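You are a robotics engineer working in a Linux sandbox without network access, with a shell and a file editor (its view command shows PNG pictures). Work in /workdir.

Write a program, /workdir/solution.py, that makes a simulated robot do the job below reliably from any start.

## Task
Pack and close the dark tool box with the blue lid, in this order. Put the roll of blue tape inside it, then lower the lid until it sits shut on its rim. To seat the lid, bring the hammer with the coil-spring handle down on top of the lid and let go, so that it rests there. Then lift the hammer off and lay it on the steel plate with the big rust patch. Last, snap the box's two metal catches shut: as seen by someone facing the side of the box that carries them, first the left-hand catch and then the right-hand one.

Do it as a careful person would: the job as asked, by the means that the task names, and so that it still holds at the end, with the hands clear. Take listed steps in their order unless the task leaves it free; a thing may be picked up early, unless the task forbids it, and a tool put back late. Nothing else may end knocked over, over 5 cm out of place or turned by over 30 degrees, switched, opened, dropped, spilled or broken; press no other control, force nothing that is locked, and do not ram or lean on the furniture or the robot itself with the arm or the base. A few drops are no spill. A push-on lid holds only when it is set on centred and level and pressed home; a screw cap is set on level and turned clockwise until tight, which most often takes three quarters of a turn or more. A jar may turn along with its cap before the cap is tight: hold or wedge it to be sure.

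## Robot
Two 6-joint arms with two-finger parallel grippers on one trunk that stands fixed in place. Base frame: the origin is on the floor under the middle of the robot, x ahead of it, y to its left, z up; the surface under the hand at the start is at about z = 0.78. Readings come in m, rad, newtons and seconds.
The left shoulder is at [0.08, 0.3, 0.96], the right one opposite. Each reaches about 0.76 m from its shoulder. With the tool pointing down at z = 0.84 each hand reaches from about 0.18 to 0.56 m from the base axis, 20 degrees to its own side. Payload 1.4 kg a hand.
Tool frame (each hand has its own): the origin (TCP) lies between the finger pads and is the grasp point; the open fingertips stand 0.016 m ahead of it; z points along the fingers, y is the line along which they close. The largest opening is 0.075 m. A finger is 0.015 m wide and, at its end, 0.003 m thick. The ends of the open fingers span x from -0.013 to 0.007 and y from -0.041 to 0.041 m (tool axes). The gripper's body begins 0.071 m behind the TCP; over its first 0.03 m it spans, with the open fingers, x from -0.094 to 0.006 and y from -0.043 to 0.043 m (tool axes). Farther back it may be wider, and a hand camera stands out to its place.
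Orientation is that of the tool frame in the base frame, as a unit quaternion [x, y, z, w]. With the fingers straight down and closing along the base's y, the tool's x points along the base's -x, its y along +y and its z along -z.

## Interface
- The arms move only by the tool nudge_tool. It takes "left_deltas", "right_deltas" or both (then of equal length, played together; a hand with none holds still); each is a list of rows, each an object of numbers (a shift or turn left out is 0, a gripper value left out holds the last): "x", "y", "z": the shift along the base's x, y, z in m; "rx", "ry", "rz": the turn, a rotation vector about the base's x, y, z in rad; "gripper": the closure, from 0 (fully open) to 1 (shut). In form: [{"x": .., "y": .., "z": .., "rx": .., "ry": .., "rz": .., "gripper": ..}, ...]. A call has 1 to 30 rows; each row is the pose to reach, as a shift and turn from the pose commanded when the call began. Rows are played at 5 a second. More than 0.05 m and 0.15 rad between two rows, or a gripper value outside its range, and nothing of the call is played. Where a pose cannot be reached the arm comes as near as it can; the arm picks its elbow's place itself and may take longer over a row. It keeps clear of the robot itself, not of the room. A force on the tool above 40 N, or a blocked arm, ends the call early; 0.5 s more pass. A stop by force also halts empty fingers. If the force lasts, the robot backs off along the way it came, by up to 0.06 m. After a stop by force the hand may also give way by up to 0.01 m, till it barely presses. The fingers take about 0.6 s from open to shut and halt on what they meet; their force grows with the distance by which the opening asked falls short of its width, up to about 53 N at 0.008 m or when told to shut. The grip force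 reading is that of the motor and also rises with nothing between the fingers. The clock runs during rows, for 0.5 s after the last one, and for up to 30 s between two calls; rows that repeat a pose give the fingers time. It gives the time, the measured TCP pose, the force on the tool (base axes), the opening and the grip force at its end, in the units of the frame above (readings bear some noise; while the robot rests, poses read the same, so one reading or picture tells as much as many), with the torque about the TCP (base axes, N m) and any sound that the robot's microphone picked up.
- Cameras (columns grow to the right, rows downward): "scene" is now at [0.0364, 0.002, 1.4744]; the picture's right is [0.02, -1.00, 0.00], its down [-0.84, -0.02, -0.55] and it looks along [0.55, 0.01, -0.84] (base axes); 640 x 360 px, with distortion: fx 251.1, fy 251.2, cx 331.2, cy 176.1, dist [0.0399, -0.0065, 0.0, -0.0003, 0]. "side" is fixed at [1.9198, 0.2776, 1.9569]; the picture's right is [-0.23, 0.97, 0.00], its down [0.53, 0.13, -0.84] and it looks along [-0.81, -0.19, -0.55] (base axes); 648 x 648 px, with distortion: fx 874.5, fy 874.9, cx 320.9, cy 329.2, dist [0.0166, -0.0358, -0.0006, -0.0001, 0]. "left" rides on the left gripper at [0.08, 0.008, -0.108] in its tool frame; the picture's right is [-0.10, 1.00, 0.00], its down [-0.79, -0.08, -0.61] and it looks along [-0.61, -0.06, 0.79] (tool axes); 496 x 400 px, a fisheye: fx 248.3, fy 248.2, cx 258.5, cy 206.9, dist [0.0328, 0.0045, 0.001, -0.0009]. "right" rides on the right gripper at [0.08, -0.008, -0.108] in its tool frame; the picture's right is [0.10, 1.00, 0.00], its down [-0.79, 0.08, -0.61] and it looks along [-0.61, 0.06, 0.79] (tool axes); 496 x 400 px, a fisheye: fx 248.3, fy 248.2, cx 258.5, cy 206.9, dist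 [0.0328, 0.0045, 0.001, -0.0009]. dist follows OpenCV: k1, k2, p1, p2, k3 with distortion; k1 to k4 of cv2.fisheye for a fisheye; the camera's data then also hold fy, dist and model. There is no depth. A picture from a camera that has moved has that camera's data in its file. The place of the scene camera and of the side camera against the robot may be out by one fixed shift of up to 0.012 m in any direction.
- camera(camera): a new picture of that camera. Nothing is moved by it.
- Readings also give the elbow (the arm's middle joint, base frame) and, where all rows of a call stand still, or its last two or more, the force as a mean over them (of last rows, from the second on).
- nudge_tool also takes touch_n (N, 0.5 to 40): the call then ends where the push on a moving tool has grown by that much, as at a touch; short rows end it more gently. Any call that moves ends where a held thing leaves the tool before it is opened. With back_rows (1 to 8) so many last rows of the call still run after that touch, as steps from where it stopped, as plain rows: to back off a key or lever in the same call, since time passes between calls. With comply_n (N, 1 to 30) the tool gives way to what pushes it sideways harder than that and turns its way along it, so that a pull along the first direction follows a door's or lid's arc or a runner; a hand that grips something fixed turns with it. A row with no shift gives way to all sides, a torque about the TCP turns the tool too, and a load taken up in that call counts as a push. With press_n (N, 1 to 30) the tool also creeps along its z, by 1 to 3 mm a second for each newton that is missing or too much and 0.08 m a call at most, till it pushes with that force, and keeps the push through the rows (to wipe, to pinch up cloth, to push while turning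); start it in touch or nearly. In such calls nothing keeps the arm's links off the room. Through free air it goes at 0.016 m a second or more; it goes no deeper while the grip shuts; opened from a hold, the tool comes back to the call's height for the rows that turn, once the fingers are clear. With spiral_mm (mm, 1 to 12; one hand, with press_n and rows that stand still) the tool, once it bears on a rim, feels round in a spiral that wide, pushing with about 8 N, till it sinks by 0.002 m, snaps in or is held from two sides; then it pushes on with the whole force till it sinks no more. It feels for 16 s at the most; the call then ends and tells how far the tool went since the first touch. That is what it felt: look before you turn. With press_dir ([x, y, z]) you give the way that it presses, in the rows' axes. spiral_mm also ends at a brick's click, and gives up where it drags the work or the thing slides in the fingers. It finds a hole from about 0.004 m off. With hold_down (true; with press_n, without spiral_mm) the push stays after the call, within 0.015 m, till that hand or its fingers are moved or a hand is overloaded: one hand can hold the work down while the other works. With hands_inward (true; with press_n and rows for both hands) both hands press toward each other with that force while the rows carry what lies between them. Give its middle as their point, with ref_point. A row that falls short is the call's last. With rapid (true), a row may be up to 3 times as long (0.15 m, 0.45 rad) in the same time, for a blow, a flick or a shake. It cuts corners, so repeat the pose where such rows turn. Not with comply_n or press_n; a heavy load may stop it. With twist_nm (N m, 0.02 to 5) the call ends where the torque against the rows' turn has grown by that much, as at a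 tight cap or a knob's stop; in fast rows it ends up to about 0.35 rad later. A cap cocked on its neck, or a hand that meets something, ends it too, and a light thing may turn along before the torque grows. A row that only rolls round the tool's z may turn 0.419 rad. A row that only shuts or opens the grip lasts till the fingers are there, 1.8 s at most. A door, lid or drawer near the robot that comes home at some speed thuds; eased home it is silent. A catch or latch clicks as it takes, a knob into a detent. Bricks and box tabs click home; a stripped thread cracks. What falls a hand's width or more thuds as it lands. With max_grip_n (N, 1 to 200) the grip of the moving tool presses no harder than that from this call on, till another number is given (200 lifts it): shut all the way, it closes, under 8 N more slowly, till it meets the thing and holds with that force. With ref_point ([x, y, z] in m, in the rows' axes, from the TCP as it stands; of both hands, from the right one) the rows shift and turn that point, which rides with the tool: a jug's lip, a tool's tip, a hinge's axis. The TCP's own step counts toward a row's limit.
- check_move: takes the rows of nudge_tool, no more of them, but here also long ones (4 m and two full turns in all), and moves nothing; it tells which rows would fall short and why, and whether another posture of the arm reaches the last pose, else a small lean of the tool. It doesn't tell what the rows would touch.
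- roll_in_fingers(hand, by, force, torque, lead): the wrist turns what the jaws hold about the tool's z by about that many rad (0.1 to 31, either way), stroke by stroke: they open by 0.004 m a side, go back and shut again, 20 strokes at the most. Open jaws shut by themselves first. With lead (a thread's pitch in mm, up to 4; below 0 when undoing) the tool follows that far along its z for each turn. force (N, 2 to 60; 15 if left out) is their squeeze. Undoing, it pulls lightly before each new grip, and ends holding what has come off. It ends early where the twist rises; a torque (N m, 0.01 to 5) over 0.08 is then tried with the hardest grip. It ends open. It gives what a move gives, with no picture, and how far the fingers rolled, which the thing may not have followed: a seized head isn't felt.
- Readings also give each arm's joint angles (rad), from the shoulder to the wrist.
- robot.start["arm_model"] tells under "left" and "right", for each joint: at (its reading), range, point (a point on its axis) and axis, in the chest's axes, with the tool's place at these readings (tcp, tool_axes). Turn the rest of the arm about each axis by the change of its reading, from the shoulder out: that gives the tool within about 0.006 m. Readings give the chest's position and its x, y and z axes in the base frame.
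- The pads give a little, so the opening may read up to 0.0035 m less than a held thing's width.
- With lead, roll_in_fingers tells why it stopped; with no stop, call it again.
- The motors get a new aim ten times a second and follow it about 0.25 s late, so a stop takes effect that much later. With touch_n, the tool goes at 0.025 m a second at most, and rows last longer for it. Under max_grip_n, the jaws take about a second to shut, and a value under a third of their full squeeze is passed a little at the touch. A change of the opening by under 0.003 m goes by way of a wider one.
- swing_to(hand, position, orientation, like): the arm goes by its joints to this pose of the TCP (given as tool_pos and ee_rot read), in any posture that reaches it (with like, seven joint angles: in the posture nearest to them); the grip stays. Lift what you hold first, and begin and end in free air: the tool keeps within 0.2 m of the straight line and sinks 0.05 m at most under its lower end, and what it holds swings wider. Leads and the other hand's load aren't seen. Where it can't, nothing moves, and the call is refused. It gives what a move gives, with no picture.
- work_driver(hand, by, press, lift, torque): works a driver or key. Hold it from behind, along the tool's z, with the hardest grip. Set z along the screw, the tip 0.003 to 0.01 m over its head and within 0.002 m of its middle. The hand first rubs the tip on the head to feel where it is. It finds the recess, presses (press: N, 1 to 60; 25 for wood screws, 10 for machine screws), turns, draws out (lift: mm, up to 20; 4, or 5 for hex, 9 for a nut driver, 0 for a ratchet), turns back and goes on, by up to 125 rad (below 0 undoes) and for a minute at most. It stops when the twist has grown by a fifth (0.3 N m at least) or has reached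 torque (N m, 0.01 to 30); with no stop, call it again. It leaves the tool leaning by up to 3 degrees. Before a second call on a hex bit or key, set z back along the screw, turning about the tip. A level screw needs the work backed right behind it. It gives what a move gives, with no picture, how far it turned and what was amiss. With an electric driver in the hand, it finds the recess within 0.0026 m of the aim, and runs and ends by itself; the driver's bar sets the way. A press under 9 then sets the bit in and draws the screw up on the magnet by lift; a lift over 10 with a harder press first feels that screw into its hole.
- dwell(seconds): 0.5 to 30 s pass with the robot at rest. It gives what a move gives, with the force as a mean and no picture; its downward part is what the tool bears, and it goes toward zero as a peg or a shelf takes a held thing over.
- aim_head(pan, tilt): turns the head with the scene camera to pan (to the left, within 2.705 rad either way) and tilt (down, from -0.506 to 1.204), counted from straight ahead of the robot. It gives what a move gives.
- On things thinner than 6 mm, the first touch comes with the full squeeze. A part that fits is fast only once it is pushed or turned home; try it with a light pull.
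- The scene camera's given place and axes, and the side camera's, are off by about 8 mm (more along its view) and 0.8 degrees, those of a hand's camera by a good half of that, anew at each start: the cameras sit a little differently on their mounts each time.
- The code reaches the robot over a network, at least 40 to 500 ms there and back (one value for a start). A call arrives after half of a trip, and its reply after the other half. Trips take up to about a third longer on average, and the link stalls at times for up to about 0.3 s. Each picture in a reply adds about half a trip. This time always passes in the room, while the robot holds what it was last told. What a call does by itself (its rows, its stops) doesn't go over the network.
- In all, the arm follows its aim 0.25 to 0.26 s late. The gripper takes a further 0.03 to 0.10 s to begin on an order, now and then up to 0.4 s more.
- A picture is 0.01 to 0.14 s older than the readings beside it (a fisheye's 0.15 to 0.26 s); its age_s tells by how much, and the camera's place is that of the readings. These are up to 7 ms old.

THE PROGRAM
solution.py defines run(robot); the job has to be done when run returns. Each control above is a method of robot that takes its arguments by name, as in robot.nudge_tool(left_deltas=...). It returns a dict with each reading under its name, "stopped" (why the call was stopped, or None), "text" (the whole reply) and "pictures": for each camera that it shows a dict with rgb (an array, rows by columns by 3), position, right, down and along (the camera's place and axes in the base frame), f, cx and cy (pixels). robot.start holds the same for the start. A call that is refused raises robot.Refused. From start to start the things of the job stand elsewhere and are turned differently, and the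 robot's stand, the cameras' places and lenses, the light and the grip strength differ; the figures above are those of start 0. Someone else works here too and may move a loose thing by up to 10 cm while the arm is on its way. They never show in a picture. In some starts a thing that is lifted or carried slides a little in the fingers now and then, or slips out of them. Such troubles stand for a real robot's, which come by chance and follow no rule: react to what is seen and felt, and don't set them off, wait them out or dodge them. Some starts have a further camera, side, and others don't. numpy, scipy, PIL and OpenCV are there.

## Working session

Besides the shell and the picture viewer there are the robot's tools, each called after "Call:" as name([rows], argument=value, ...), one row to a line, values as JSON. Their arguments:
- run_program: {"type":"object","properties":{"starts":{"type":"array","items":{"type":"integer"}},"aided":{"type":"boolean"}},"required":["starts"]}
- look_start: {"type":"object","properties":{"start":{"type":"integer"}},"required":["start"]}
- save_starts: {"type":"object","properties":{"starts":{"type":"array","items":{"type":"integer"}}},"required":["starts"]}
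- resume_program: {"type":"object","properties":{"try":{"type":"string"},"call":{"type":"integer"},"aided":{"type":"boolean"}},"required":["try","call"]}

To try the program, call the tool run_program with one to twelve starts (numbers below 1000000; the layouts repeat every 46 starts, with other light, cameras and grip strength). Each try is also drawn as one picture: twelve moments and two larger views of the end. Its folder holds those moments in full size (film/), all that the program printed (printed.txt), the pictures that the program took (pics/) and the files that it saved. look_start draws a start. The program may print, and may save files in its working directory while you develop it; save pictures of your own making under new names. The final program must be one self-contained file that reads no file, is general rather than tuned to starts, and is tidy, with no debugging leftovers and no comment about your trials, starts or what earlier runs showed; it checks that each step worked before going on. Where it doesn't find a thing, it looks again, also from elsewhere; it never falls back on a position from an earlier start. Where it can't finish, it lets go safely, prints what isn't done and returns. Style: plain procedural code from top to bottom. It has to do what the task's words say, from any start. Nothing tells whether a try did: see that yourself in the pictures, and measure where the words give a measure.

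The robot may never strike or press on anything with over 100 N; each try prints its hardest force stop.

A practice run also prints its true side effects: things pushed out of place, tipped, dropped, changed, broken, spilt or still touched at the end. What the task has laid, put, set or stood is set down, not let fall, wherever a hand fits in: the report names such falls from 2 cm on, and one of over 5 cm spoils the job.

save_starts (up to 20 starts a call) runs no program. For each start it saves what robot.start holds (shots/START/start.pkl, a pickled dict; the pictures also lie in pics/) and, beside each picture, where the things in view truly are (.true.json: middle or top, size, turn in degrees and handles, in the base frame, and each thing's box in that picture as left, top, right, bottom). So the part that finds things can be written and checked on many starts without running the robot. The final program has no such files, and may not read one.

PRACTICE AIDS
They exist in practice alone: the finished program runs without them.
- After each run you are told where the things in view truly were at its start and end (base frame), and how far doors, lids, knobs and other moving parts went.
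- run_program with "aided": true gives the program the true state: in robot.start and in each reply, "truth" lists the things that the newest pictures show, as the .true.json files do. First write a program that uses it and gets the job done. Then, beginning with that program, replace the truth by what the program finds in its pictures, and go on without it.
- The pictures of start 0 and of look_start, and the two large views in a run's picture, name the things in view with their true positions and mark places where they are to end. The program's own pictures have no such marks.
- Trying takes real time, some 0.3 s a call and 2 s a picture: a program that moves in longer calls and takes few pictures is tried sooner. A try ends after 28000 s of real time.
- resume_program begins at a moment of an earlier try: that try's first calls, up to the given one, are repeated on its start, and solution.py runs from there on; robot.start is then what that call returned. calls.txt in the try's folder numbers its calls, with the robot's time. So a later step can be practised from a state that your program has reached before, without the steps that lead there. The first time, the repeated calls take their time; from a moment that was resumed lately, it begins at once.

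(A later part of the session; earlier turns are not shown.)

```bash
cd /workdir && cat dev/src/50_motion.py dev/src/70_finding.py
```

```text
# ---------------------------------------------------------------- keeping clear

def block(pose, middle, half, rot=np.eye(3)):
    """An obstacle given in a thing's own frame, as (centre, axes, half size) in the base frame."""
    return to_base(pose, np.asarray(middle, float)), turn(2, pose[3]) @ rot, np.asarray(half, float)


def box_blocks(w, lid):
    """The box with its lid at an angle, hollow while it is open, and its catches."""
    pose, (long, wide), high = w["box"], BOX_HALF + 0.002, BOX_HEIGHT / 2
    if lid > 1.0:
        blocks = [block(pose, [side * (long - 0.002), 0, high], [0.002, wide, high]) for side in (-1, 1)]
        blocks += [block(pose, [0, side * (wide - 0.002), high], [long, 0.002, high]) for side in (-1, 1)]
    else:
        blocks = [block(pose, [0, 0, high], [long, wide, high])]
    blocks.append(block(pose, on_lid(lid, [0, 0.106, LID_HEIGHT / 2]), [long, wide, LID_HEIGHT / 2], turn(0, lid)))
    blocks.append(block(pose, on_lid(lid, BAR - [0, 0, 0.005]), [0.082, 0.01, 0.011], turn(0, lid)))
    blocks.append(block(pose, on_lid(lid, LIP), LIP_HALF, turn(0, lid)))
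    for side in w["open catches"]:
        blocks.append(block(pose, CATCH_PIVOTS[side] + [0, 0.021, -0.001], [CATCH_WIDTH / 2, 0.027, 0.006]))
    return blocks


def hammer_blocks(pose):
    return [block(pose, [0, 0, COIL_RADIUS], [0.142, COIL_RADIUS, COIL_RADIUS]),
            block(pose, [HEAD_AT, 0, HEAD_RADIUS], [HEAD_RADIUS, HEAD_HALF, HEAD_RADIUS])]


def obstacles(w, without=()):
    """All that the arms must keep clear of, but for the bench top."""
    blocks = [block(np.zeros(4), STAND, STAND_HALF), block(np.zeros(4), [-0.04, 0, 1.2], [0.03, 0.03, 0.35])]
    if w["box"] is None:
        blocks.append(block(np.zeros(4), [0.7, 0, BENCH], [0.4, 0.4, 0.33]))
    elif "box" not in without:
        blocks += box_blocks(w, w["lid"])
    if w["tape"] is not None and "tape" not in without:
        blocks.append(block(w["tape"], [0, 0, TAPE_HEIGHT / 2], [0.05, 0.05, TAPE_HEIGHT / 2]))
    if w["hammer"] is not None and "hammer" not in without:
        blocks += hammer_blocks(w["hammer"])
    return blocks


def distance_to(blocks, points):
    """Signed distance from points to the nearest block."""
    flat = np.ascontiguousarray(points.reshape(-1, 3).T, np.float32)
    nearest = np.full(flat.shape[1], 9, np.float32)
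    for centre, axes, half in blocks:
        out = np.abs(axes.T.astype(np.float32) @ flat - (centre @ axes).astype(np.float32)[:, None])
        out -= half.astype(np.float32)[:, None]
        beyond = excess(out)
        nearest = np.minimum(nearest, np.sqrt((beyond * beyond).sum(0)) + np.minimum(out.max(0), 0))
    return nearest.reshape(points.shape[:-1])


def room(w, hand, q):
    """The free distance round each ball of an arm and its load. The box, which is easily pushed, gets a wider berth."""
    centres, radii = arm_balls(hand, q, np.vstack([tool_balls(opening_now(w, hand)), *load_balls(w, hand)]))
    free = np.minimum(distance_to(obstacles(w, [w["held"] and w["held"][1]]), centres), centres[..., 2] - CLUTTER_TOP)
    if w["box"] is not None:
        free = np.minimum(free, distance_to(box_blocks(w, w["lid"]), centres) - 0.025)
    return free - radii


def joint_strain(q, slack=0.06):
    return np.sum(excess(JOINT_LOW + slack - q) + excess(q - JOINT_HIGH + slack), -1)


def awkwardness(hand, tcp, rot, balls, blocks, doubt=0.0):
    """About 0 where the arm takes a pose with reach and room to spare, and over 1 where that is in doubt.

    The nearer a part is to the fingertips, the better its place is known and the less room it needs. Height above the
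    bench is welcome too, for what else may lie there.
    """
    q, spare = joint_angles(hand, tcp, rot)
    centres, radii = arm_balls(hand, q, balls)
    height = centres[..., 2] - BENCH - radii
    free = np.minimum(distance_to(blocks, centres) - radii - doubt, height)
    back = np.r_[length(balls[:, :3]), np.full(12, 0.17)]
    lacking = np.max(np.clip(0.2 * back - 0.012, -0.01, 0.022) * np.where(back < 0.16, 0.8, 1) - free, -1)
    body = back > 0.06
    return (100 * excess(lacking) + 12 * joint_strain(q) + 100 * excess(0.012 - spare)
            + 0.3 * np.exp(-excess(free[..., body].min(-1)) / 0.02) + 0.3 * np.exp(-excess(height[..., body].min(-1)) / 0.03)
            + 0.3 * np.exp(-excess(spare) / 0.02))


def plan_path(w, hand, start, goal):
    """A smooth way in joint angles that stays clear of the obstacles and above the clutter on the bench."""
    t = (1 - np.cos(np.linspace(0, np.pi, 28)))[:, None] / 2
    ends = room(w, hand, np.array([start, goal]))

    def curve(bends, t):
        first, second = bends[:, None, :6], bends[:, None, 6:]
        return start + t * (goal - start) + 6.75 * t * (1 - t) * ((1 - t) * first + t * second)

    def lack(q):
        tcp = arm_frames(hand, q)["tcp"]
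        wanted = np.minimum(ends[0] - 0.003 + 0.25 * length(tcp - tcp[:, :1])[..., None],
                            ends[1] - 0.003 + 0.25 * length(tcp - tcp[:, -1:])[..., None])
        short = np.minimum(wanted, 0.03) - room(w, hand, q)
        allowed = np.maximum(joint_strain(start, 0.03), joint_strain(goal, 0.03))
        straight = excess(min(start[2], goal[2], 0.5) - q[..., 2])
        return excess(short.max(-1)) + 0.1 * (excess(joint_strain(q, 0.03) - allowed) + straight)

    def cost(bends):
        q = curve(bends, t)
        short = lack(q)
        return length(np.diff(q, axis=1) * [2, 2, 1.5, 1, 1, 0.7]).sum(-1) + 200 * short.max(-1) + 15 * short.sum(-1)

    bends = np.zeros(12)
    for width in (0.45, 1.0):
        if lack(curve(bends[None], t)).max() > (0.002 if width < 1 else 0.008):
            bends = minimise(cost, np.full(12, -width), np.full(12, width), 50, 50, 300, guess=bends)[0]
    if lack(curve(bends[None], t)).max() > 0.03:
        raise Unfinished("no clear way for the %s hand" % hand)
    return curve(bends[None], np.linspace(0, 1, 120)[:, None])[0]


# ---------------------------------------------------------------- moving

def nudge(w, hand, rows, **options):
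    w["reading"] = w["robot"].nudge_tool(**{hand + "_deltas": rows}, **options)
    w["heard"] += w["reading"].get("heard") or ""
    if w["reading"]["stopped"]:
        raise Unfinished("the %s hand was stopped: %s" % (hand, w["reading"]["stopped"]))


def follow(w, hand, tcps, rots, speed):
    """Play a path of tool poses that begins where the hand is, easing in and out."""
    turns = Rotation.from_matrix(rots[1:] @ np.swapaxes(rots[:-1], 1, 2))
    pace = np.maximum(length(np.diff(tcps, axis=0)) / (speed / 5), turns.magnitude() / min(speed * 0.6 + 0.02, 0.125))
    ticks = np.r_[0, np.cumsum(pace + 1e-9)]
    steps = np.ones(int(ticks[-1]) + 3)
    steps[[0, -1]] = 0.4
    where = np.interp(np.cumsum(steps) / steps.sum() * ticks[-1], ticks, np.arange(len(ticks)))
    index = np.minimum(where.astype(int), len(tcps) - 2)
    part = (where - index)[:, None]
    points = tcps[index] + part * (tcps[index + 1] - tcps[index])
    poses = Rotation.from_rotvec(part * turns[index].as_rotvec()) * Rotation.from_matrix(rots[index])
    origin, facing = tcps[0], Rotation.from_matrix(rots[0])
    for chunk in np.array_split(np.arange(len(points)), (len(points) + 29) // 30):
        deltas = np.c_[points[chunk] - origin, (poses[chunk] * facing.inv()).as_rotvec()]
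        nudge(w, hand, [dict(zip(("x", "y", "z", "rx", "ry", "rz"), row)) for row in deltas.tolist()])
        origin, facing = points[chunk[-1]], poses[chunk[-1]]


def slide(w, hand, tcp, rot, speed=0.1, tolerance=1.0):
    """Move the tool in a straight line. Its soft joints fall short, so it is sent on till it is within a tolerance."""
    for _ in range(3):
        here, facing = tool_pose(w, hand)
        follow(w, hand, np.array([here, tcp]), np.array([facing, rot]), speed)
        if length(tool_pose(w, hand)[0] - tcp) < tolerance:
            break


def press(w, hand, force, seconds):
    """Creep down for a time, with no more than a force. Gives the tool's height then."""
    nudge(w, hand, [{}] * round(5 * seconds), press_n=force, press_dir=[0, 0, -1])
    return tool_pose(w, hand)[0][2]


def touch_down(w, hand, force, expected):
    """Sink until the tool bears on something. Tells whether that is about at the expected height."""
    height = press(w, hand, force, 1.6)
    while height > expected - 0.03:
        before, height = height, press(w, hand, force, 1.0)
        if before - height < 0.002:
            break
    return abs(height - expected) < 0.027


def grip(w, hand, opening, force=200):
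    """Move the fingers to an opening and give the one that they reach."""
    nudge(w, hand, [{"gripper": float(np.clip(1 - opening / FULL_OPENING, 0, 1))}], max_grip_n=force)
    return opening_now(w, hand)


def travel(w, hand, goal):
    """Take an arm, and what it holds, to joint angles by a clear way."""
    path = plan_path(w, hand, joints_now(w, hand), np.clip(goal, JOINT_LOW + 0.02, JOINT_HIGH - 0.02))
    frames = arm_frames(hand, path)
    follow(w, hand, frames["tcp"], frames["rot"], 0.22)


def parked(w, hand):
    return np.abs(joints_now(w, hand) - PARKED[hand]).max() < 0.25


def park(w, *hands):
    """Draw arms back to their own sides, high above the bench and out of the head camera's way."""
    for hand in hands:
        if not parked(w, hand):
            travel(w, hand, PARKED[hand])


def go(w, hand, tcp, rot):
    """Take one hand to a pose, with the other out of its way."""
    park(w, *(other for other in HANDS if other != hand))
    travel(w, hand, joint_angles(hand, tcp, rot)[0])


# ---------------------------------------------------------------- finding things

def views(w):
    """Pictures of the bench for as long as more are wanted: from the head, turned several ways, then from the hands."""
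    pan, tilt = w["robot"].start["head pan, tilt"]
    for aside in (0.0, 0.45, -0.45):
        if abs(w["reading"]["head pan, tilt"][0] - pan - aside) > 0.1:
            w["reading"] = w["robot"].aim_head(pan=pan + aside, tilt=tilt)
        yield look(w, "scene")
    for hand, side in zip(HANDS, (1, -1)):
        for x, y in ((0.36, 0.2), (0.36, 0.45), (0.5, 0.3)):
            go(w, hand, np.array([x, side * y, BENCH + 0.36]), astride(0.0, 0.75, 0.0))
            yield look(w, hand)


def find_box(w):
    """Find the box and the angle of its lid."""
    for pic in views(w):
        fits = []
        for lid in sorted((0.0, 1.2, 1.4, 1.6, LID_OPEN), key=lambda angle: abs(angle - w["lid"])):
            if not fits or fits[0][1] < 0.8:
                fits.append((*fit_box(pic, spot_box(pic, lid), lid)[:2], lid))
        pose, score, lid = max(fits, key=lambda fit: fit[1])
        if score > 0.6:
            w["box"], w["lid"] = np.r_[pose[:2], BENCH, pose[3]], lid
            return
    raise Unfinished("the tool box can't be found")


def find(w, name):
    """Find a loose thing, on the bench or in or on the box. Gives the picture that shows it.

    A doubtful find is taken only once other views have shown nothing better.
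    """
    spot = {"tape": spot_tape, "hammer": spot_hammer, "plate": spot_plate}[name]
    finds = []
    for count, pic in enumerate(views(w)):
        finds.append((*spot(without_box(w, pic), np.array([0.52, 0, BENCH]), 0.7), pic))
        if name != "plate":
            level = BOX_FLOOR if w["lid"] > 0 else BOX_HEIGHT + LID_HEIGHT
            finds.append((*spot(pic, w["box"][:3] + level * Z, 0.2), pic))
        if w[name] is not None:
            pose, rating = spot(pic, w[name][:3], 0.04)
            finds.append((pose, rating + 0.15, pic))
        pose, rating, pic = max(finds, key=lambda found: found[1])
        if rating > max(0.8 - 0.05 * count, 0.6):
            w[name] = pose
            return pic
    raise Unfinished("the %s can't be found" % name)


def sight(w, camera, name, shift=0.018):
    """Look closely at a thing whose place is known to within a shift. Gives the pose to aim that camera's hand at."""
    pic, believed = look(w, camera), w[name]
    on_box = over_box(w, believed, 0.02)
    if not on_box:
        pic = without_box(w, pic)
    edges_of, twist, enough = {"box": (partial(box_edges, lid=w["lid"]), 0.04, 0.45),
                               "tape": (tape_edges, 1e-4, 0.5),
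                               "hammer": (partial(hammer_edges, on_box=on_box), 0.06, 0.4),
                               "plate": (plate_edges, 0.1, 0.6)}[name]
    guess = believed
    for _ in range(3):
        pose, score, _ = fit_edges(pic, guess, edges_of, shift, twist)
        last, guess = guess, np.r_[pose[:2], believed[2], pose[3]]
        if length(guess[:2] - last[:2]) < 1.3 * shift:
            break
    if score < enough or length(guess[:2] - believed[:2]) > 4 * shift:
        raise Unfinished("the %s isn't where it was" % name)
    w[name] = guess
    return pose


def sight_past_load(w, hand, name):
    """Look at the box or the plate. Where the hand's load hides it, what the head has seen of it must serve."""
    try:
        return sight(w, hand, name, 0.01)
    except Unfinished:
        return sight(w, "scene", name) if name == "box" else w[name]


def get_bearings(w):
    """Find the box, clear the arms away, and learn from a closer look how far the head's camera is off."""
    find_box(w)
    park(w, *HANDS)
    find_box(w)
    from_head = w["box"]
    go(w, "left", to_base(from_head, np.array([-0.2, 0.13, 0.2])), astride(from_head[3] - 0.4, 0.5, 0.0))
    sight(w, "left", "box")
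    w["drift"] = w["drift"] + 0.7 * (w["box"][:3] + HAND_BIAS * Y - from_head[:3])
    park(w, "left")
```

```bash
cd /workdir && cat dev/src/30_pictures.py
```

```text
# ---------------------------------------------------------------- pictures

def project(pic, points):
    """Pixels of points in the base frame; what lies too far off the axis is put outside the picture."""
    local = (points - pic["position"]) @ np.stack([pic["right"], pic["down"], pic["along"]], -1)
    x, y, z = local[..., 0], local[..., 1], local[..., 2]
    k, off = pic["dist"], np.hypot(x, y) + 1e-9
    if pic["model"] == "fisheye":
        angle = np.minimum(np.arctan2(off, z), 1.7)
        sq = angle * angle
        radius = angle * (1 + sq * (k[0] + sq * (k[1] + sq * (k[2] + sq * k[3]))))
    else:
        slope = np.minimum(off / np.maximum(z, 1e-6), 2.6)
        sq = slope * slope
        radius = slope * (1 + sq * (k[0] + sq * (k[1] + sq * k[4])))
    return np.stack([pic["cx"] + pic["f"] * radius * x / off, pic["cy"] + pic["fy"] * radius * y / off], -1)


def sample(image, pixels):
    """Values of an image at pixels of any shape; 0 outside."""
    grid = pixels.reshape(-1, pixels.shape[-2], 2).astype(np.float32)
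    return cv2.remap(image, grid, None, cv2.INTER_LINEAR).reshape(pixels.shape[:-1] + image.shape[2:])


def cover(pic, mask, centres, radii):
    """Blank the hull of some balls out of a mask."""
    ray = unit(centres - pic["position"])
    across = unit(np.cross(ray, pic["down"] + 0.01))
    angle = np.linspace(0, 2 * np.pi, 10, endpoint=False)[:, None, None]
    rim = centres + radii[:, None] * (np.cos(angle) * across + np.sin(angle) * np.cross(ray, across))
    ahead = ray @ pic["along"] > 0.1
    if ahead.any():
        cv2.fillConvexPoly(mask, cv2.convexHull(project(pic, rim[:, ahead]).reshape(-1, 2).astype(np.int32)), 0)


def prepare(w, name, pic):
    """Add to a picture its cues (brightness, blueness, redness, roughness) and the mask of what the robot leaves free."""
    pic = dict(pic, name=name, position=pic["position"] + (name == "scene") * w["drift"])
    pic["pivot"] = tool_pose(w, name)[0] if name in HANDS else pic["position"]
    rgb = pic["rgb"].astype(np.float32)
    free = np.full(rgb.shape[:2], 1, np.uint8)
    if pic["model"] == "fisheye":
        rows, cols = np.indices(free.shape)
        free[np.hypot(cols - pic["cx"], rows - pic["cy"]) > 1.06 * pic["f"]] = 0
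    for hand in HANDS:
        centres, radii = arm_balls(hand, joints_now(w, hand), tool_balls(opening_now(w, hand)))
        tcp, rot = tool_pose(w, hand)
        for balls in load_balls(w, hand):
            cover(pic, free, tcp + balls[:, :3] @ rot.T, balls[:, 3])
        if hand == name:
            half = opening_now(w, hand) / 2
            finger = np.array([[x, half + y, z] for x, y, z in FINGER_CORNERS])
            body = np.array([[x, y, z] for x in (0.006, -0.09) for y in (-0.046, 0.046) for z in (-0.064, -0.16)])
            for part in (finger, finger * [1, -1, 1], body):
                cover(pic, free, tcp + part @ rot.T, np.full(len(part), 0.0045))
        else:
            for group in (range(25), range(25, 28), [23, 28, 29, 30], [30, 31, 32, 33], [31, 37, 38, 39]):
                cover(pic, free, centres[group], radii[group] + 0.008)
    if name == "scene":
        cover(pic, free, STAND + STAND_HALF * np.array(list(itertools.product((-1, 1), repeat=3))), np.full(8, 0.015))
    red, green, blue = np.log(cv2.GaussianBlur(rgb, (0, 0), 0.8) + 6).transpose(2, 0, 1)
    bright = np.log(rgb.mean(2) + 6)
    smooth = cv2.GaussianBlur(bright, (0, 0), 3) if name in HANDS else cv2.medianBlur(bright, 5)
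    rough = cv2.GaussianBlur(np.abs(bright - smooth), (0, 0), 2 if name in HANDS else 1.2)
    pic["cues"] = np.dstack([bright, blue - red, red - green, rough])
    pic["free"] = free.astype(np.float32)
    return pic


def look(w, name):
    return prepare(w, name, w["robot"].camera(camera=name)["pictures"][name])


def slab(half, rings, corner):
    """Vertices of a rounded rectangular solid; rings lists (height, inset)."""
    angles = np.radians(np.arange(0, 360, 90)[:, None] + [0, 45, 90])
    signs = np.array([[1, 1], [-1, 1], [-1, -1], [1, -1]])[:, None]
    return np.vstack([np.c_[(signs * (half - inset - corner) + corner * stack(np.cos(angles), np.sin(angles)))
                            .reshape(-1, 2), np.full(12, height)] for height, inset in rings])


def hidden(eye, points, vertices):
    """Which points lie behind a convex solid, seen from the eye."""
    planes = ConvexHull(vertices).equations
    start = planes[:, :3] @ eye + planes[:, 3] + 0.001
    rate = (points - eye) @ planes[:, :3].T
    cross = -start / np.where(np.abs(rate) < 1e-9, 1e-9, rate)
    enter = np.where(rate < 0, cross, 0).max(-1)
    leave = np.where(rate >= 0, cross, 1).min(-1)
    return enter < np.minimum(leave, 0.99)


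def contrast(bright=0.0, blue=0.0, red=0.0, rough=0.0, reverse=-1.0):
    """How the cues should rise across an edge, going outward, and how much a fall counts as an edge too."""
    return np.array([bright, blue, red, rough, reverse])


def strew(eye, starts, ends, middle, expected, step):
    """Points along lines, a set angle apart from the eye. Rows: point, outward direction, expected contrast."""
    rows = [np.zeros((0, 11))]
    for a, b in zip(starts, ends):
        outward = unit(np.cross(a - eye, b - eye))
        outward = outward * np.sign(outward @ (a - middle))
        count = round(length(unit(a - eye) - unit(b - eye)) / step)
        points = a + (np.arange(count)[:, None] + 0.5) / max(count, 1) * (b - a)
        rows.append(np.c_[points, np.tile(np.r_[outward, expected], (count, 1))])
    return np.vstack(rows)


def outline(eye, vertices, expected, step):
    """Edge rows round a convex solid as the eye sees it."""
    hull = ConvexHull(vertices)
    facing = hull.equations[:, :3] @ eye + hull.equations[:, 3] > 0
    face, corner = np.nonzero(facing[:, None] & ~facing[hull.neighbors])
    starts, ends = (vertices[hull.simplices[face, (corner + k) % 3]] for k in (1, 2))
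    return strew(eye, starts, ends, vertices.mean(0), expected, step)


def visible(eye, edges, solids):
    for vertices in solids:
        edges = edges[~hidden(eye, edges[:, :3], vertices)]
    return edges


def place_in_view(pic, pose, points, change):
    """Pixels of a thing's points when its pose (x, y, yaw) and the camera's (height, turn) are changed."""
    rot = Rotation.from_rotvec(-change[:, 4:]).as_matrix()
    origin = pose[:3] + change[:, :3] * [1, 1, -1] - pic["pivot"]
    own = points @ np.swapaxes(rot @ turn(2, pose[3] + change[:, 3]), -1, -2)
    return project(pic, own + (apply(rot, origin) + pic["pivot"])[:, None])


def fit_edges(pic, pose, edges_of, shift, twist):
    """Fit a thing's edges to a picture, letting the camera be somewhat off too.

    shift and twist tell how well the pose is known. Gives the pose, its share of edges that are met, and the change.
    From a hand's camera the pose is the one that the hand must aim for, so its height takes up the hand's own error.
    """
    lean = 0.045 if pic["name"] in HANDS else 0.01
    doubt = np.array([shift, shift, 0.006, twist, lean, lean, lean])
    change, reach, score = np.zeros(7), 2.5 * doubt, 0.0
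    for blur in (7, 3.5, 1.4) if pic["name"] in HANDS else (4, 2, 1.1):
        seen = pose + change[:4] * [1, 1, -1, 1]
        eye = pic["pivot"] + Rotation.from_rotvec(change[4:]).apply(pic["position"] - pic["pivot"])
        edges = edges_of(to_own(seen, eye), 5 / pic["f"])
        if len(edges) < 25:
            return pose, 0.0, change
        here = place_in_view(pic, pose, edges[:, :3], change[None])[0]
        normal = unit(place_in_view(pic, pose, edges[:, :3] + 0.001 * edges[:, 3:6], change[None])[0] - here)
        keep = sample(pic["free"], here) > 0.9
        if keep.sum() < 25:
            return pose, 0.0, change
        edges, normal = edges[keep], normal[keep]
        weight = cv2.GaussianBlur(pic["free"], (0, 0), blur)[..., None] + 1e-3
        smooth = cv2.GaussianBlur(pic["cues"] * pic["free"][..., None], (0, 0), blur) / weight
        slopes = np.dstack([np.gradient(smooth, axis=1), np.gradient(smooth, axis=0)])
        slopes = (slopes * 2.5 * blur * pic["free"][..., None]).astype(np.float32)
        mix = np.c_[normal[:, :1] * edges[:, 6:10], normal[:, 1:] * edges[:, 6:10]]

        def support(changes):
            step = np.einsum("nki,ki->nk", sample(slopes, place_in_view(pic, pose, edges[:, :3], changes)), mix)
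            step = np.maximum(step, -edges[:, 10] * step)
            return step / np.sqrt(step * step + 0.3 ** 2)

        def cost(changes):
            return -support(changes).sum(-1) * 150 / max(len(edges), 100) + 0.5 * np.sum((changes / doubt) ** 2, -1)

        change = minimise(cost, change - reach, change + reach, 50, 40, guess=change)[0]
        reach = np.minimum(reach, [0.015, 0.015, 0.008, 0.06, 0.04, 0.04, 0.04])
        score = float(np.mean(support(change[None]) > 0.35))
    found = pose + change[:4] * [1, 1, -1 if pic["name"] in HANDS else 0, 1]
    return found, score, change
```

```bash
cd /workdir && cat dev/src/35_things.py; cat dev/devwrap.py dev/build.sh dev/ed.py dev/t_c2.py dev/par.sh dev/t_p.py
```

```text
def from_above(pic, pose, radius, pitch):
    """The cues and the free mask in a level plane round a pose. Columns run along its x, rows along its y."""
    ticks = np.arange(-radius, radius, pitch)
    points = to_base(pose, stack(ticks[None], ticks[:, None], 0))
    pixels = project(pic, points)
    return sample(pic["cues"], pixels), sample(pic["free"], pixels), points


def scan(pic, middle, radius, yaws, maps_of, judge, pitch=0.003):
    """Try each place within a radius of a point, and each yaw, for a flat thing. Gives the best pose and its rating.

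    maps_of turns cues seen from above into maps. judge rates all places at once from the means of these maps over
    rectangles of the thing's own frame; a mean is NaN where too little of its rectangle is seen.
    """
    span = radius + 0.15
    cues, free, points = from_above(pic, np.r_[middle, 0], span, pitch)
    layers = np.dstack([maps_of(cues, free, pitch) * free[..., None], free]).astype(np.float32)
    size, rim = len(free), round(0.15 / pitch)
    offsets = (np.arange(rim, size - rim) - span / pitch) * pitch
    inside = np.hypot(offsets[None], offsets[:, None]) <= radius
    best = (np.r_[middle, 0], -1.0)
    for yaw in yaws:
        spin = cv2.getRotationMatrix2D((span / pitch, span / pitch), np.degrees(yaw), 1)
        sums = cv2.integral(cv2.warpAffine(layers, spin, (size, size)), sdepth=cv2.CV_32F).transpose(2, 0, 1)

        def mean(index, *rectangle):
            left, right, low, high = (np.round(np.array(rectangle) / pitch + 0.5).astype(int) + rim)
            count = len(offsets)

            def total(table):
                band = table[high:high + count] - table[low:low + count]
                return band[:, right:right + count] - band[:, left:left + count]

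            seen = total(sums[-1])
            return total(sums[index]) / np.where(seen > 0.4 * (right - left) * (high - low), seen, np.nan)

        rating = np.where(inside, np.nan_to_num(judge(mean), nan=-1), -1)
        row, column = np.unravel_index(rating.argmax(), rating.shape)
        if rating[row, column] > best[1]:
            best = (np.r_[to_base(np.r_[middle, yaw], stack(offsets[column], offsets[row], 0)), yaw], rating[row, column])
    return best


def against_surroundings(cues, free, pitch):
    """The cues less their median over some 7 cm."""
    filled = np.where(free[..., None] > 0.5, cues, np.median(cues[free > 0.5], 0) if free.max() > 0.5 else 0)
    coded = np.clip((filled - [2, -2, -2, 0]) * 60, 0, 255).astype(np.uint8)
    return (coded.astype(np.float32) - cv2.medianBlur(coded, 2 * round(0.035 / pitch) + 1)) / 60


def vote(value, scale):
    """From -1 to 1, and 0 where nothing is seen."""
    return np.nan_to_num(np.clip(value / scale, -1, 1))


# ---------------------------------------------------------------- the box in a picture

# Lines in mm from a catch's pivot: the sides of its bright mounting plate, and the outline of its keeper on the lid.
CATCH_LINES = [([(-23, -5, 7), (-23, -5, 21)], contrast(bright=-1, reverse=0)),
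               ([(23, -5, 7), (23, -5, 21)], contrast(bright=-1, reverse=0)),
               ([(-18, -1, 26), (-18, -1, 33), (18, -1, 33), (18, -1, 26)], contrast(blue=1, reverse=0))]


def body_solid():
    return slab(BOX_HALF, [(0.0, 0.003), (0.005, 0.0), (BOX_HEIGHT, 0.0)], 0.012)


def lid_solid(angle):
    rings = [(0.0, 0.0), (LID_HEIGHT - LID_BEVEL, 0.0), (LID_HEIGHT, LID_BEVEL)]
    return on_lid(angle, slab(BOX_HALF, rings, 0.012) + [0, -HINGE[1], 0])


def bar_solid(angle):
    return on_lid(angle, BAR + slab(BAR_HALF, [(-0.0045, 0.004), (0.0, 0.0), (0.0045, 0.004)], 0.002))


def box_edges(eye, step, lid):
    """The box's edges: its dark body against brighter things, its blue lid against less blue ones, the grey bar."""
    body, top = body_solid(), lid_solid(lid)
    bar = outline(eye, bar_solid(lid), contrast(blue=1, reverse=0), step / 2)
    parts = [visible(eye, outline(eye, body, contrast(bright=1, reverse=0.5), step), [top]),
             visible(eye, outline(eye, top, contrast(blue=-1), step), [body]),
             visible(eye, outline(eye, top, contrast(bright=0.7, reverse=1), 2 * step), [body]),
             visible(eye, bar[np.abs(bar[:, 0]) < BAR_HALF[0] - 0.008], [body, top])]
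    if lid < 0.1:
        rim = top[:12]
        seam = strew(eye, rim, np.roll(rim, 1, 0), top.mean(0), contrast(blue=-1), step)
        parts.append(visible(eye, seam, [top, body - [0, 0, 0.002]]))
        for pivot, (corners, expected) in itertools.product(CATCH_PIVOTS.values(), CATCH_LINES):
            line = pivot + np.array(corners) / 1000
            parts.append(visible(eye, strew(eye, line[:-1], line[1:], pivot + 0.022 * Z, expected, step / 3), [top, body]))
    return np.vstack(parts)


def fit_box(pic, pose, lid, shift=0.018):
    return fit_edges(pic, pose, partial(box_edges, lid=lid), shift, 0.04)


def bench_colour(pic):
    cues, free, _ = from_above(pic, np.array([0.55, 0, BENCH, 0]), 0.4, 0.01)
    seen = cues[free > 0.5] if free.max() > 0.5 else cues[0]
    return np.median(seen[seen[:, 0] >= np.percentile(seen[:, 0], 60)], 0)


def spot_box(pic, lid):
    """The pose of the box, with its lid at an angle, whose outlines hold the most of dark and of blue."""
    small = cv2.resize(np.dstack([pic["cues"] - bench_colour(pic), pic["free"]]), None, None, 0.25, 0.25, cv2.INTER_AREA)
    bright, blue, _, _, free = small.transpose(2, 0, 1)
    like_lid = np.tanh((blue - 0.17) / 0.07) * free
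    like_body = np.minimum(np.tanh((-bright - 0.5) / 0.15), np.tanh((0.2 - np.abs(blue - 0.06)) / 0.07)) * free
    worth = np.stack([0 * free, 0.6 * like_body, like_lid]).reshape(3, -1)
    cells, solids = np.arange(free.size), (body_solid()[12:], lid_solid(lid))

    def cost(rows):
        poses, costs = stack(rows[:, 0], rows[:, 1], BENCH, rows[:, 2])[:, None], []
        for shapes in zip(*((project(pic, to_base(poses, solid)) * 4 - 6).astype(np.int32) for solid in solids)):
            labels = np.zeros(free.shape, np.uint8)
            for label, shape in enumerate(shapes, 1):
                cv2.fillConvexPoly(labels, cv2.convexHull(shape), label, shift=4)
            costs.append(-worth[labels.ravel(), cells].sum())
        return np.array(costs)

    x, y, yaw = minimise(cost, [0.3, -0.5, -0.7], [0.85, 0.3, 0.7], 40, 30)[0]
    return np.array([x, y, BENCH, yaw])


def without_box(w, pic):
    """The picture with the box blanked out."""
    free = pic["free"].copy()
    for solid in (body_solid(), lid_solid(w["lid"])):
        cover(pic, free, to_base(w["box"], solid), np.full(len(solid), 0.004))
    return dict(pic, free=free)


# ---------------------------------------------------------------- tape, hammer and plate in a picture

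def tape_edges(eye, step):
    """The blue roll against the bench, and its blue top against its cardboard core."""
    roll, core = np.vstack([ring(TAPE_OUTER, 0), ring(TAPE_OUTER, TAPE_HEIGHT)]), ring(TAPE_CORE, TAPE_HEIGHT)
    return np.vstack([outline(eye, roll, contrast(blue=-1, reverse=0), step),
                      strew(eye, core, np.roll(core, 1, 0), core.mean(0), contrast(blue=1, reverse=0), step)])


def spot_tape(pic, middle, radius):
    """The roll: a blue ring round a middle that isn't blue, with little blue around."""
    def maps_of(cues, free, pitch):
        return cues[..., 1:2]

    def judge(mean):
        hole, votes = mean(0, -0.02, 0.02, -0.02, 0.02), []
        for x, y, _ in ring(1, 0, 12):
            def spot(at):
                return mean(0, at * x - 0.004, at * x + 0.004, at * y - 0.004, at * y + 0.004)
            blue = spot(0.049)
            votes.append(vote(np.minimum(blue - spot(0.029), blue - hole), 0.5) + vote(blue - spot(0.078), 0.5))
        return np.mean(votes, 0) / 2

    pose, rating = scan(pic, middle + TAPE_HEIGHT * Z, radius, [0.0], maps_of, judge)
    return pose - [0, 0, TAPE_HEIGHT, 0], rating


def hammer_solids():
    """Shaft, coil and head."""
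    def rod(stations, radii):
        return np.vstack([ring(radius, at, 10)[:, [2, 0, 1]] for at, radius in zip(stations, radii)])

    def lying(points):
        return points + (SHAFT_HEIGHT + (BALANCE_AT - points[:, :1]) * HAMMER_SLOPE) * Z

    head = rod(np.array([-1, -0.55, 0.55, 1]) * HEAD_HALF, np.array([0.25, 1, 1, 0.25]) * HEAD_RADIUS)[:, [1, 0, 2]]
    coil = rod(np.linspace(COIL_FROM, COIL_TO, 5), np.array([0.55, 0.9, 1, 0.9, 0.55]) * COIL_RADIUS)
    return lying(rod([COIL_TO, HEAD_AT], [SHAFT_RADIUS] * 2)), lying(coil), lying(head + HEAD_AT * X)


def hammer_edges(eye, step, on_box):
    """The hammer is less blue than the lid, but darker and bluer than the bench; its coil and head look rough."""
    shaft, coil, head = hammer_solids()
    steel = {"blue": 3} if on_box else {"bright": 0.7, "blue": -1.5}
    sides = outline(eye, shaft, contrast(**steel), step / 2)
    faint = {cue: rise / 3 for cue, rise in steel.items()}
    return np.vstack([visible(eye, sides[np.abs(sides[:, 3]) < 0.5], [coil, head]),
                      outline(eye, coil, contrast(**faint, rough=-4), step),
                      visible(eye, outline(eye, head, contrast(**faint, rough=-3), step), [shaft])])


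def spot_hammer(pic, middle, radius):
    """The hammer: a thin dark shaft, a thicker coil in line with it at one end, and a head across the other."""
    def maps_of(cues, free, pitch):
        apart = against_surroundings(cues, free, pitch)
        on_blue = cues[..., 1] - apart[..., 1] > 0.1
        odd = np.minimum(np.abs(apart[..., 0]) + 2 * np.abs(apart[..., 1]), 0.7)
        return np.dstack([-apart[..., 0] - 2.5 * apart[..., 1] * on_blue, odd, 3 * cues[..., 3]])

    def judge(mean):
        def stripe(index, start, end, half, gap):
            sides = np.fmax(mean(index, start, end, gap, gap + 0.008), mean(index, start, end, -gap - 0.008, -gap))
            return mean(index, start, end, -half, half) - sides

        shaft = sum(vote(stripe(0, at, at + 0.036, 0.004, 0.01), 0.4) for at in (0.002, 0.04, 0.078)) / 3
        coil = sum(vote(np.maximum(*(stripe(index, at, at + 0.04, 0.012, 0.02) for index in (1, 2))), 0.25)
                   for at in (-0.135, -0.095, -0.055)) / 3
        head = sum(vote(mean(1, 0.126, 0.14, at, at + 0.036)
                        - np.fmax(mean(1, 0.1, 0.112, at, at + 0.036), mean(1, 0.146, 0.149, at, at + 0.036)), 0.25)
                   for at in (-0.05, 0.014)) / 2
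        return (shaft + coil + head + np.minimum(np.minimum(shaft, coil), head)) / 4

    pose, rating = scan(pic, middle + SHAFT_HEIGHT * Z, radius, np.radians(np.arange(0, 360, 4)), maps_of, judge)
    return pose - [0, 0, SHAFT_HEIGHT, 0], rating


def plate_edges(eye, step):
    return outline(eye, slab(PLATE_HALF, [(0, 0), (PLATE_HEIGHT, 0)], 0.002), contrast(bright=1.5, reverse=0), step)


def spot_plate(pic, middle, radius):
    """The plate: a broad red-brown patch within a grey border."""
    def maps_of(cues, free, pitch):
        return np.dstack([cues[..., 2] - 0.5 * cues[..., 1], cues[..., 0]])

    def judge(mean):
        long, wide = PLATE_HALF
        borders = [(long - 0.012, long - 0.002, -wide, wide), (0.002 - long, 0.012 - long, -wide, wide),
                   (-long, long, wide - 0.01, wide - 0.002), (-long, long, 0.002 - wide, 0.01 - wide)]
        beyond = [(long + 0.003, long + 0.015, -wide, wide), (-long - 0.015, -long - 0.003, -wide, wide),
                  (-long, long, wide + 0.003, wide + 0.015), (-long, long, -wide - 0.015, -wide - 0.003)]
        rust = [mean(0, x, x + 0.045, y, y + 0.03) for x in (-0.045, 0) for y in (-0.03, 0)]
        patch = np.mean([vote(part - mean(0, *border), 0.5) for part in rust for border in borders], 0)
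        rim = np.mean([vote(mean(1, *outer) - mean(1, *inner), 0.5) for inner, outer in zip(borders, beyond)], 0)
        return 0.7 * patch + 0.3 * rim

    pose, rating = scan(pic, middle + PLATE_HEIGHT * Z, radius, np.radians(np.arange(0, 180, 7.5)), maps_of, judge, 0.004)
    return pose - [0, 0, PLATE_HEIGHT, 0], rating


def clutter_near(pic, pose, hammer):
    """A function that tells, for points near a pose, how much the bench there looks like some thing (from 0 to 1).

    The hammer doesn't count, and nor does what lies right at the pose.
    """
    pitch, radius = 0.003, 0.5
    cues, free, places = from_above(pic, pose + [0, 0, 0.012, 0], radius, pitch)
    odd = np.clip(np.abs(against_surroundings(cues, free, pitch)[..., 0]) / 0.3 - 1, 0, 1) * (free > 0.9)
    odd *= distance_to(hammer_blocks(hammer), places) > 0.02
    odd = cv2.dilate(cv2.GaussianBlur(odd.astype(np.float32), (0, 0), 3), np.ones((11, 11)))

    def clutter(points):
        own = to_own(pose, points)[..., :2]
        return sample(odd, (own + radius) / pitch) * np.any(np.abs(own) > PLATE_HALF + 0.04, -1)

    return clutter


# ---------------------------------------------------------------- DEV
import pickle as _pk, time as _tm, traceback as _tb, copy as _cp
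_CHEAT=False
_print=print;_lines=[]
def print(*a):
    t=' '.join(str(x) for x in a);_lines.append(t)
    if t.startswith(('Trouble','Not done','Traceback')): _print(t[:170] if t[0]!='T' or t[2]=='o' else t)
class _Rec:
    def __init__(s,robot): s.r=robot;s.start=robot.start;s.Refused=robot.Refused;s.log=[];s.notes=[];s.T={};s.add('start',{},robot.start);s.t=0
    def add(s,n,k,r):
        for t in r.get('truth',[]): s.T[t['name']]=t
        r=dict(r);s.t=r.get('time',getattr(s,'t',0))
        if r.get('pictures'):
            r['pictures']={c:dict(p,rgb=None,png=cv2.imencode('.png',p['rgb'])[1]) for c,p in r['pictures'].items()}
        r.pop('arm_model',None)
        s.log.append((n,k,r))
    def __getattr__(s,n):
        def f(**k):
            r=getattr(s.r,n)(**k);s.add(n,k,r)
            extra={x:r[x] for x in r if x not in s.start and x not in ('taken','truth') and 'joints allow' not in x and 'mean force' not in x}
            if r.get('stopped') or extra: print('   #%d'%(len(s.log)-1),(r.get('stopped') or '')[:90],*[str(v)[:110] for v in extra.values()])
            return r
        return f
    def save(s): open('dev.txt','w').write('\n'.join(_lines)+'\n');_pk.dump(s.log,open('log.pkl','wb'));_pk.dump(s.notes,open('notes.pkl','wb'))
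_NAMES={'tape':'masking tape','hammer':'chipping hammer','plate':'rusty base plate','box':'tool box'}
def _true(w,name):
    T=w['robot'].T;t=T.get(_NAMES[name])
    if t is None: return None
    if name=='box': return np.array([*t['centre'][:2],BENCH,wrap(np.radians(t['yaw']+180))])
    return np.array([*t['centre'][:2],BENCH+(BOX_HEIGHT+LID_HEIGHT if t['centre'][2]>0.94 else 0),0 if name=='tape' else np.radians(t['yaw'])])
def _err(w,name,pose):
    t=_true(w,name)
    if t is None or pose is None: return None
    e=pose-t;per=np.pi if name=='plate' else 2*np.pi;e[3]=0 if name=='tape' else (e[3]+per/2)%per-per/2
    return np.round(e*[1000,1000,1000,57.3]).astype(int)
def _at(w): return '#%d t%.0f'%(len(w['robot'].log)-1,w['robot'].t)
_scores=[]
def _spy(name):
    f=globals()[name]
    def g(*a,**k):
        r=f(*a,**k);_scores.append(round(float(r[1]),2));return r
    globals()[name]=g
for _n in ('fit_edges','spot_tape','spot_hammer','spot_plate'): _spy(_n)
def _state(w): return _cp.deepcopy({k:v for k,v in w.items() if k not in('robot','reading')})
_look=look
def look(w,name):
    p=_look(w,name);w['robot'].notes.append((len(w['robot'].log)-1,_doing[0],_state(w)));return p
_doing=['']
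def _seeing(fn,name_of):
    f=globals()[fn]
    def g(w,*a,**k):
        name=name_of(a);_scores.clear();bad=None;r=None;_doing[0]=(fn,name,*a[:1])
        try: r=f(w,*a,**k)
        except Unfinished as e: bad=e
        pose=r if fn=='sight' else w[name];e=None if bad else _err(w,name,pose);_doing[0]=''
        print('  ',_at(w),fn,*a,_scores,'FAILED' if bad else ('err %s'%e if e is not None else 'at %s'%pose),'lid %.2f'%w['lid'] if name=='box' else '')
        if _CHEAT and (bad or (e is not None and np.abs(e[:2]).max()>(35 if fn=="sight" else 45))) and _true(w,name) is not None:
            print('     (truth used)');w[name]=_true(w,name);return w[name] if fn=='sight' else look(w,'scene')
        if bad: raise bad
        return r
    globals()[fn]=g
_seeing('sight',lambda a:a[1]);_seeing('find',lambda a:a[0]);_seeing('find_box',lambda a:'box')
def _plan(fn):
    f=globals()[fn]
    def g(w,*a):
        t=_tm.process_time();r=f(w,*a)
        print('  ',fn,'%.0fs'%(_tm.process_time()-t),*(['%.2f'%r[0],r[1],'hold',r[2][0],r[2][1][:,2],'place',r[3]] if len(r)>2 else ['%.2f'%r[1],r[0]]));return r
    globals()[fn]=g
for _n in ('plan_relay','plan_tape','plan_seating','plan_laying','plan_lid','plan_catch'): _plan(_n)
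_press=press
_td=touch_down
def touch_down(w,hand,force,expected):
    a=tool_pose(w,hand)[0];n=len(w['robot'].log);r=_td(w,hand,force,expected);b=tool_pose(w,hand)[0]
    print('  ',_at(w),'touch',force,'calls',len(w['robot'].log)-n,'moved',np.round((b-a)*1000),'z %.4f'%b[2],'above %.0f'%((b[2]-expected)*1000));return r
_grip=grip
def grip(w,hand,opening,*a):
    r=_grip(w,hand,opening,*a)
    if opening==0: print('  ',_at(w),'shut',hand,r)
    return r
_push=push
def push(w,stroke,choice):
    n=len(w['robot'].log)
    r=None
    try: r=_push(w,stroke,choice);return r
    finally: print('  ',_at(w),'push calls',len(w['robot'].log)-n,'heard',w['heard'],'end',r,'stroke y %.3f'%stroke[0][1])
_pp=plan_path
def plan_path(w,hand,start,goal):
    t=_tm.process_time();r=_pp(w,hand,start,goal);t=_tm.process_time()-t
    if t>2.5: print('  ',_at(w),'path %.1fs'%t)
    return r
_att=attempt
def attempt(w,aim,step):
    def s(w):
        try: step(w)
        except Exception as e:
            if not isinstance(e,(Unfinished,w['robot'].Refused)): print(_tb.format_exc())
            raise
    return _att(w,aim,s)
_run=run
def run(robot):
    np.set_printoptions(precision=3,suppress=True,linewidth=160)
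    rec=_Rec(robot)
    try: _run(rec)
    except Exception: print(_tb.format_exc())
    finally: rec.save()
#!/bin/bash
# build.sh [extra files...]
cd /workdir; cat dev/src/*.py "$@" > solution.py; python3 -m py_compile solution.py
H='/workdir/dev/src/10_head.py';A='/workdir/dev/src/20_arm.py';P='/workdir/dev/src/30_pictures.py';T='/workdir/dev/src/35_things.py';M='/workdir/dev/src/50_motion.py';L='/workdir/dev/src/60_plans.py';F='/workdir/dev/src/70_finding.py';S='/workdir/dev/src/80_steps.py'
ALL=[H,A,P,T,M,L,F,S]
def sub(a,b,n=1):
    hits=[p for p in ALL if a in open(p).read()]
    if not hits or (n==1 and (len(hits)>1 or open(hits[0]).read().count(a)>1)): print('!! NOT APPLIED (%d files):'%len(hits),a[:90]);return
    for p in hits:
        s=open(p).read();open(p,'w').write(s.replace(a,b))
def between(a,b,new):
    "replace from the start of a up to the start of b (None: end of file)"
    hits=[p for p in ALL if a in open(p).read()]
    if len(hits)!=1: print('!! NOT APPLIED',a);return
    s=open(hits[0]).read();i=s.index(a);j=len(s) if b is None else s.index(b,i+1);open(hits[0],'w').write(s[:i]+new+s[j:])
def func(name,new):
    "replace a whole top-level function"
    import re
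    hits=[p for p in ALL if '\ndef %s('%name in open(p).read()]
    if len(hits)!=1: print('!! NOT APPLIED',name);return
    s=open(hits[0]).read();i=s.index('\ndef %s('%name)+1;m=re.search(r'\n\n\n(?=[^\s])',s[i:]);j=len(s) if m is None else i+m.start()
    if new.strip(): s=s[:i]+new.strip('\n')+(s[j:] if m else '\n')
    else: s=s[:i]+s[j+3:] if m else s[:i].rstrip('\n')+'\n'
    open(hits[0],'w').write(s)
import sys; sys.path.insert(0,'/workdir/dev')
from t_p import *
exec(open('/workdir/dev/t_c.py').read().split('for s in')[0])
for s in eval(sys.argv[1]):
  for deg in (0,4,8,11):
    w,T=world(s);w['lid']=0;w['tape']=None;w['hammer']=None
    p=to_base(w['box'],0.2*X);a=np.radians(deg);w['box']=np.r_[p+turn(2,a)@(w['box'][:3]-p),w['box'][3]+a]
    print(s,deg,*['| %.2f %s'%(c,info(w,'left',a)) for a,c in (plan_catch(w,'left',o) for o in (0,0.04,0.075))],flush=True)
#!/bin/bash
export OMP_NUM_THREADS=1 OPENBLAS_NUM_THREADS=1
python3 $1 "range(0,46,2)" > /tmp/a.txt 2>&1 &
python3 $1 "range(1,46,2)" > /tmp/b.txt 2>&1; wait; sort -s -n /tmp/a.txt /tmp/b.txt
import sys,time; sys.path.insert(0,'/workdir/dev')
from lib import *
loadsrc(globals())
np.set_printoptions(precision=2,suppress=True,linewidth=200)
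def world(s):
    T=truth(s);return {'box':tpose(T,'tool box'),'lid':LID_OPEN,'open catches':['left','right'],'tape':tpose(T,'masking tape'),'hammer':tpose(T,'chipping hammer'),'plate':tpose(T,'rusty base plate'),'held':None,'drift':np.zeros(3),'bench':to_base(tpose(T,'masking tape'),ring(TAPE_OUTER,0))},T
if __name__=='__main__':
  for s in eval(sys.argv[1]):
    w,T=world(s);t=time.time();w['lid']=0;w['tape']=None;b=plan_seating(w);t1=time.time()
    w['hammer']=within(w['box'],b[3]);c=plan_laying(w,lambda p:0*p[...,0])
    print(s,'| seat %.2f'%b[0],b[2][0],b[2][1][:,2],b[3],'| lay %.2f'%c[0],c[2][0],c[2][1][:,2],'yaw own %.0f base %.0f'%(np.degrees(wrap(c[3][3])),np.degrees(wrap(c[3][3]+w['plate'][3]))),'%.0f %.0f'%(t1-t,time.time()-t1),flush=True)
```

```bash
cd /workdir && cat dev/src/*.py > /tmp/now.py && diff <(sed '/^# -* DEV/,$d' solution.py) /tmp/now.py; cat dev/t_c.py; ls; ls runs 2>/dev/null | tail -3
```

```text
26a27
> LIP, LIP_HALF = np.array([0.0, 0.213, 0.008]), np.array([0.035, 0.006, 0.004])      # on the lid's front, from the hinge
694a696
>     blocks.append(block(pose, on_lid(lid, LIP), LIP_HALF, turn(0, lid)))
1079,1080c1081,1084
<     """The tool's places, from a standoff on, and its axes, for the foremost corner of its shut fingertips to follow
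<     points of the box's frame. A choice holds a shift along the box, and the tool's heading, dip and roll.
---
>     """The tool's places, from a standoff on, and its axes, for the fingertip nearest to the box to follow a stroke.
> 
>     The stroke is given in the box's frame. A choice holds a shift along the box, the tool's heading, dip and roll, and
>     the fingers' opening.
1082c1086
<     shift, heading, dip, roll = choice.T
---
>     shift, heading, dip, roll, opening = choice.T
1084c1088,1089
<     corner = apply(own, np.array([-0.003, 0, FINGERTIP])) - stack(shift, 0.01 * np.abs(own[..., 1, 0]), 0)
---
>     tip = apply(own, stack(-0.003, -np.sign(own[..., 1, 1]) * opening / 2, FINGERTIP))
>     corner = tip + stack(-shift, -0.01 * np.abs(own[..., 1, 0]), 0.01 * np.abs(own[..., 2, 0]))
1089c1094
< def plan_push(w, stroke, pushed):
---
> def plan_push(w, stroke, pushed, opening=0.0):
1091c1096
<     before, balls = obstacles(w), tool_balls(0.0)
---
>     before, balls = obstacles(w), tool_balls(opening)
1095c1100,1101
<         costs = np.r_[awkwardness("left", tcps[:2], rot, balls, before), awkwardness("left", tcps[2:5], rot, balls, pushed)]
---
>         costs = np.r_[awkwardness("left", tcps[:2], rot, balls, before),
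>                       awkwardness("left", tcps[2:5], rot, balls, pushed, 0.008)]
1098c1104,1105
<     return minimise(cost, [-0.012, -1.7, -0.1, -2.0], [0.0, 0.0, 0.7, 2.0], 50, 50, 1200)
---
>     roll = 2.0
>     return minimise(cost, [-0.012, -1.7, -0.1, -roll, opening], [0.0, 0.0, 0.7, roll, opening], 50, 50, 1200)
1101c1108
< def plan_catch(w, side):
---
> def plan_catch(w, side, opening=0.0):
1103c1110
<     return plan_push(w, CATCH_PIVOTS[side] + CATCH_STROKE, obstacles(flipped))
---
>     return plan_push(w, CATCH_PIVOTS[side] + CATCH_STROKE, obstacles(flipped), opening)
1456,1457d1462
< 
< 
import sys; sys.path.insert(0,'/workdir/dev')
from t_p import *
def info(w,side,ch):
    tcps,rot=push_poses(w['box'],CATCH_PIVOTS[side]+CATCH_STROKE,ch);q,sp=joint_angles('left',tcps,rot);b=tool_balls(ch[4]);c,r=arm_balls('left',q,b);back=np.r_[length(b[:,:3]),np.full(12,.17)]>0.06
    f=(distance_to(box_blocks(dict(w,**{'open catches':['right']}),0),c)-r)[:5,back].min();h=(c[...,2]-r-BENCH)[:,back].min()
    return 'h%.0f d%.0f r%.0f spare %.0f box %.0f bench %.0f'%(*np.degrees(ch[1:4]),sp.min()*1000,f*1000,h*1000)
for s in eval(sys.argv[1]):
    w,T=world(s);w['lid']=0;w['tape']=None;w['hammer']=None
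    a,ca=plan_catch(w,'left');b,cb=plan_catch(w,'left',0.075)
    if ca>0.3: print(s,'shut %.2f'%ca,info(w,'left',a),'| open %.2f'%cb,info(w,'left',b),flush=True)
__pycache__
dev
pics
runs
shots
solution.py
start0
014_start22
014_start23
014_start24
```

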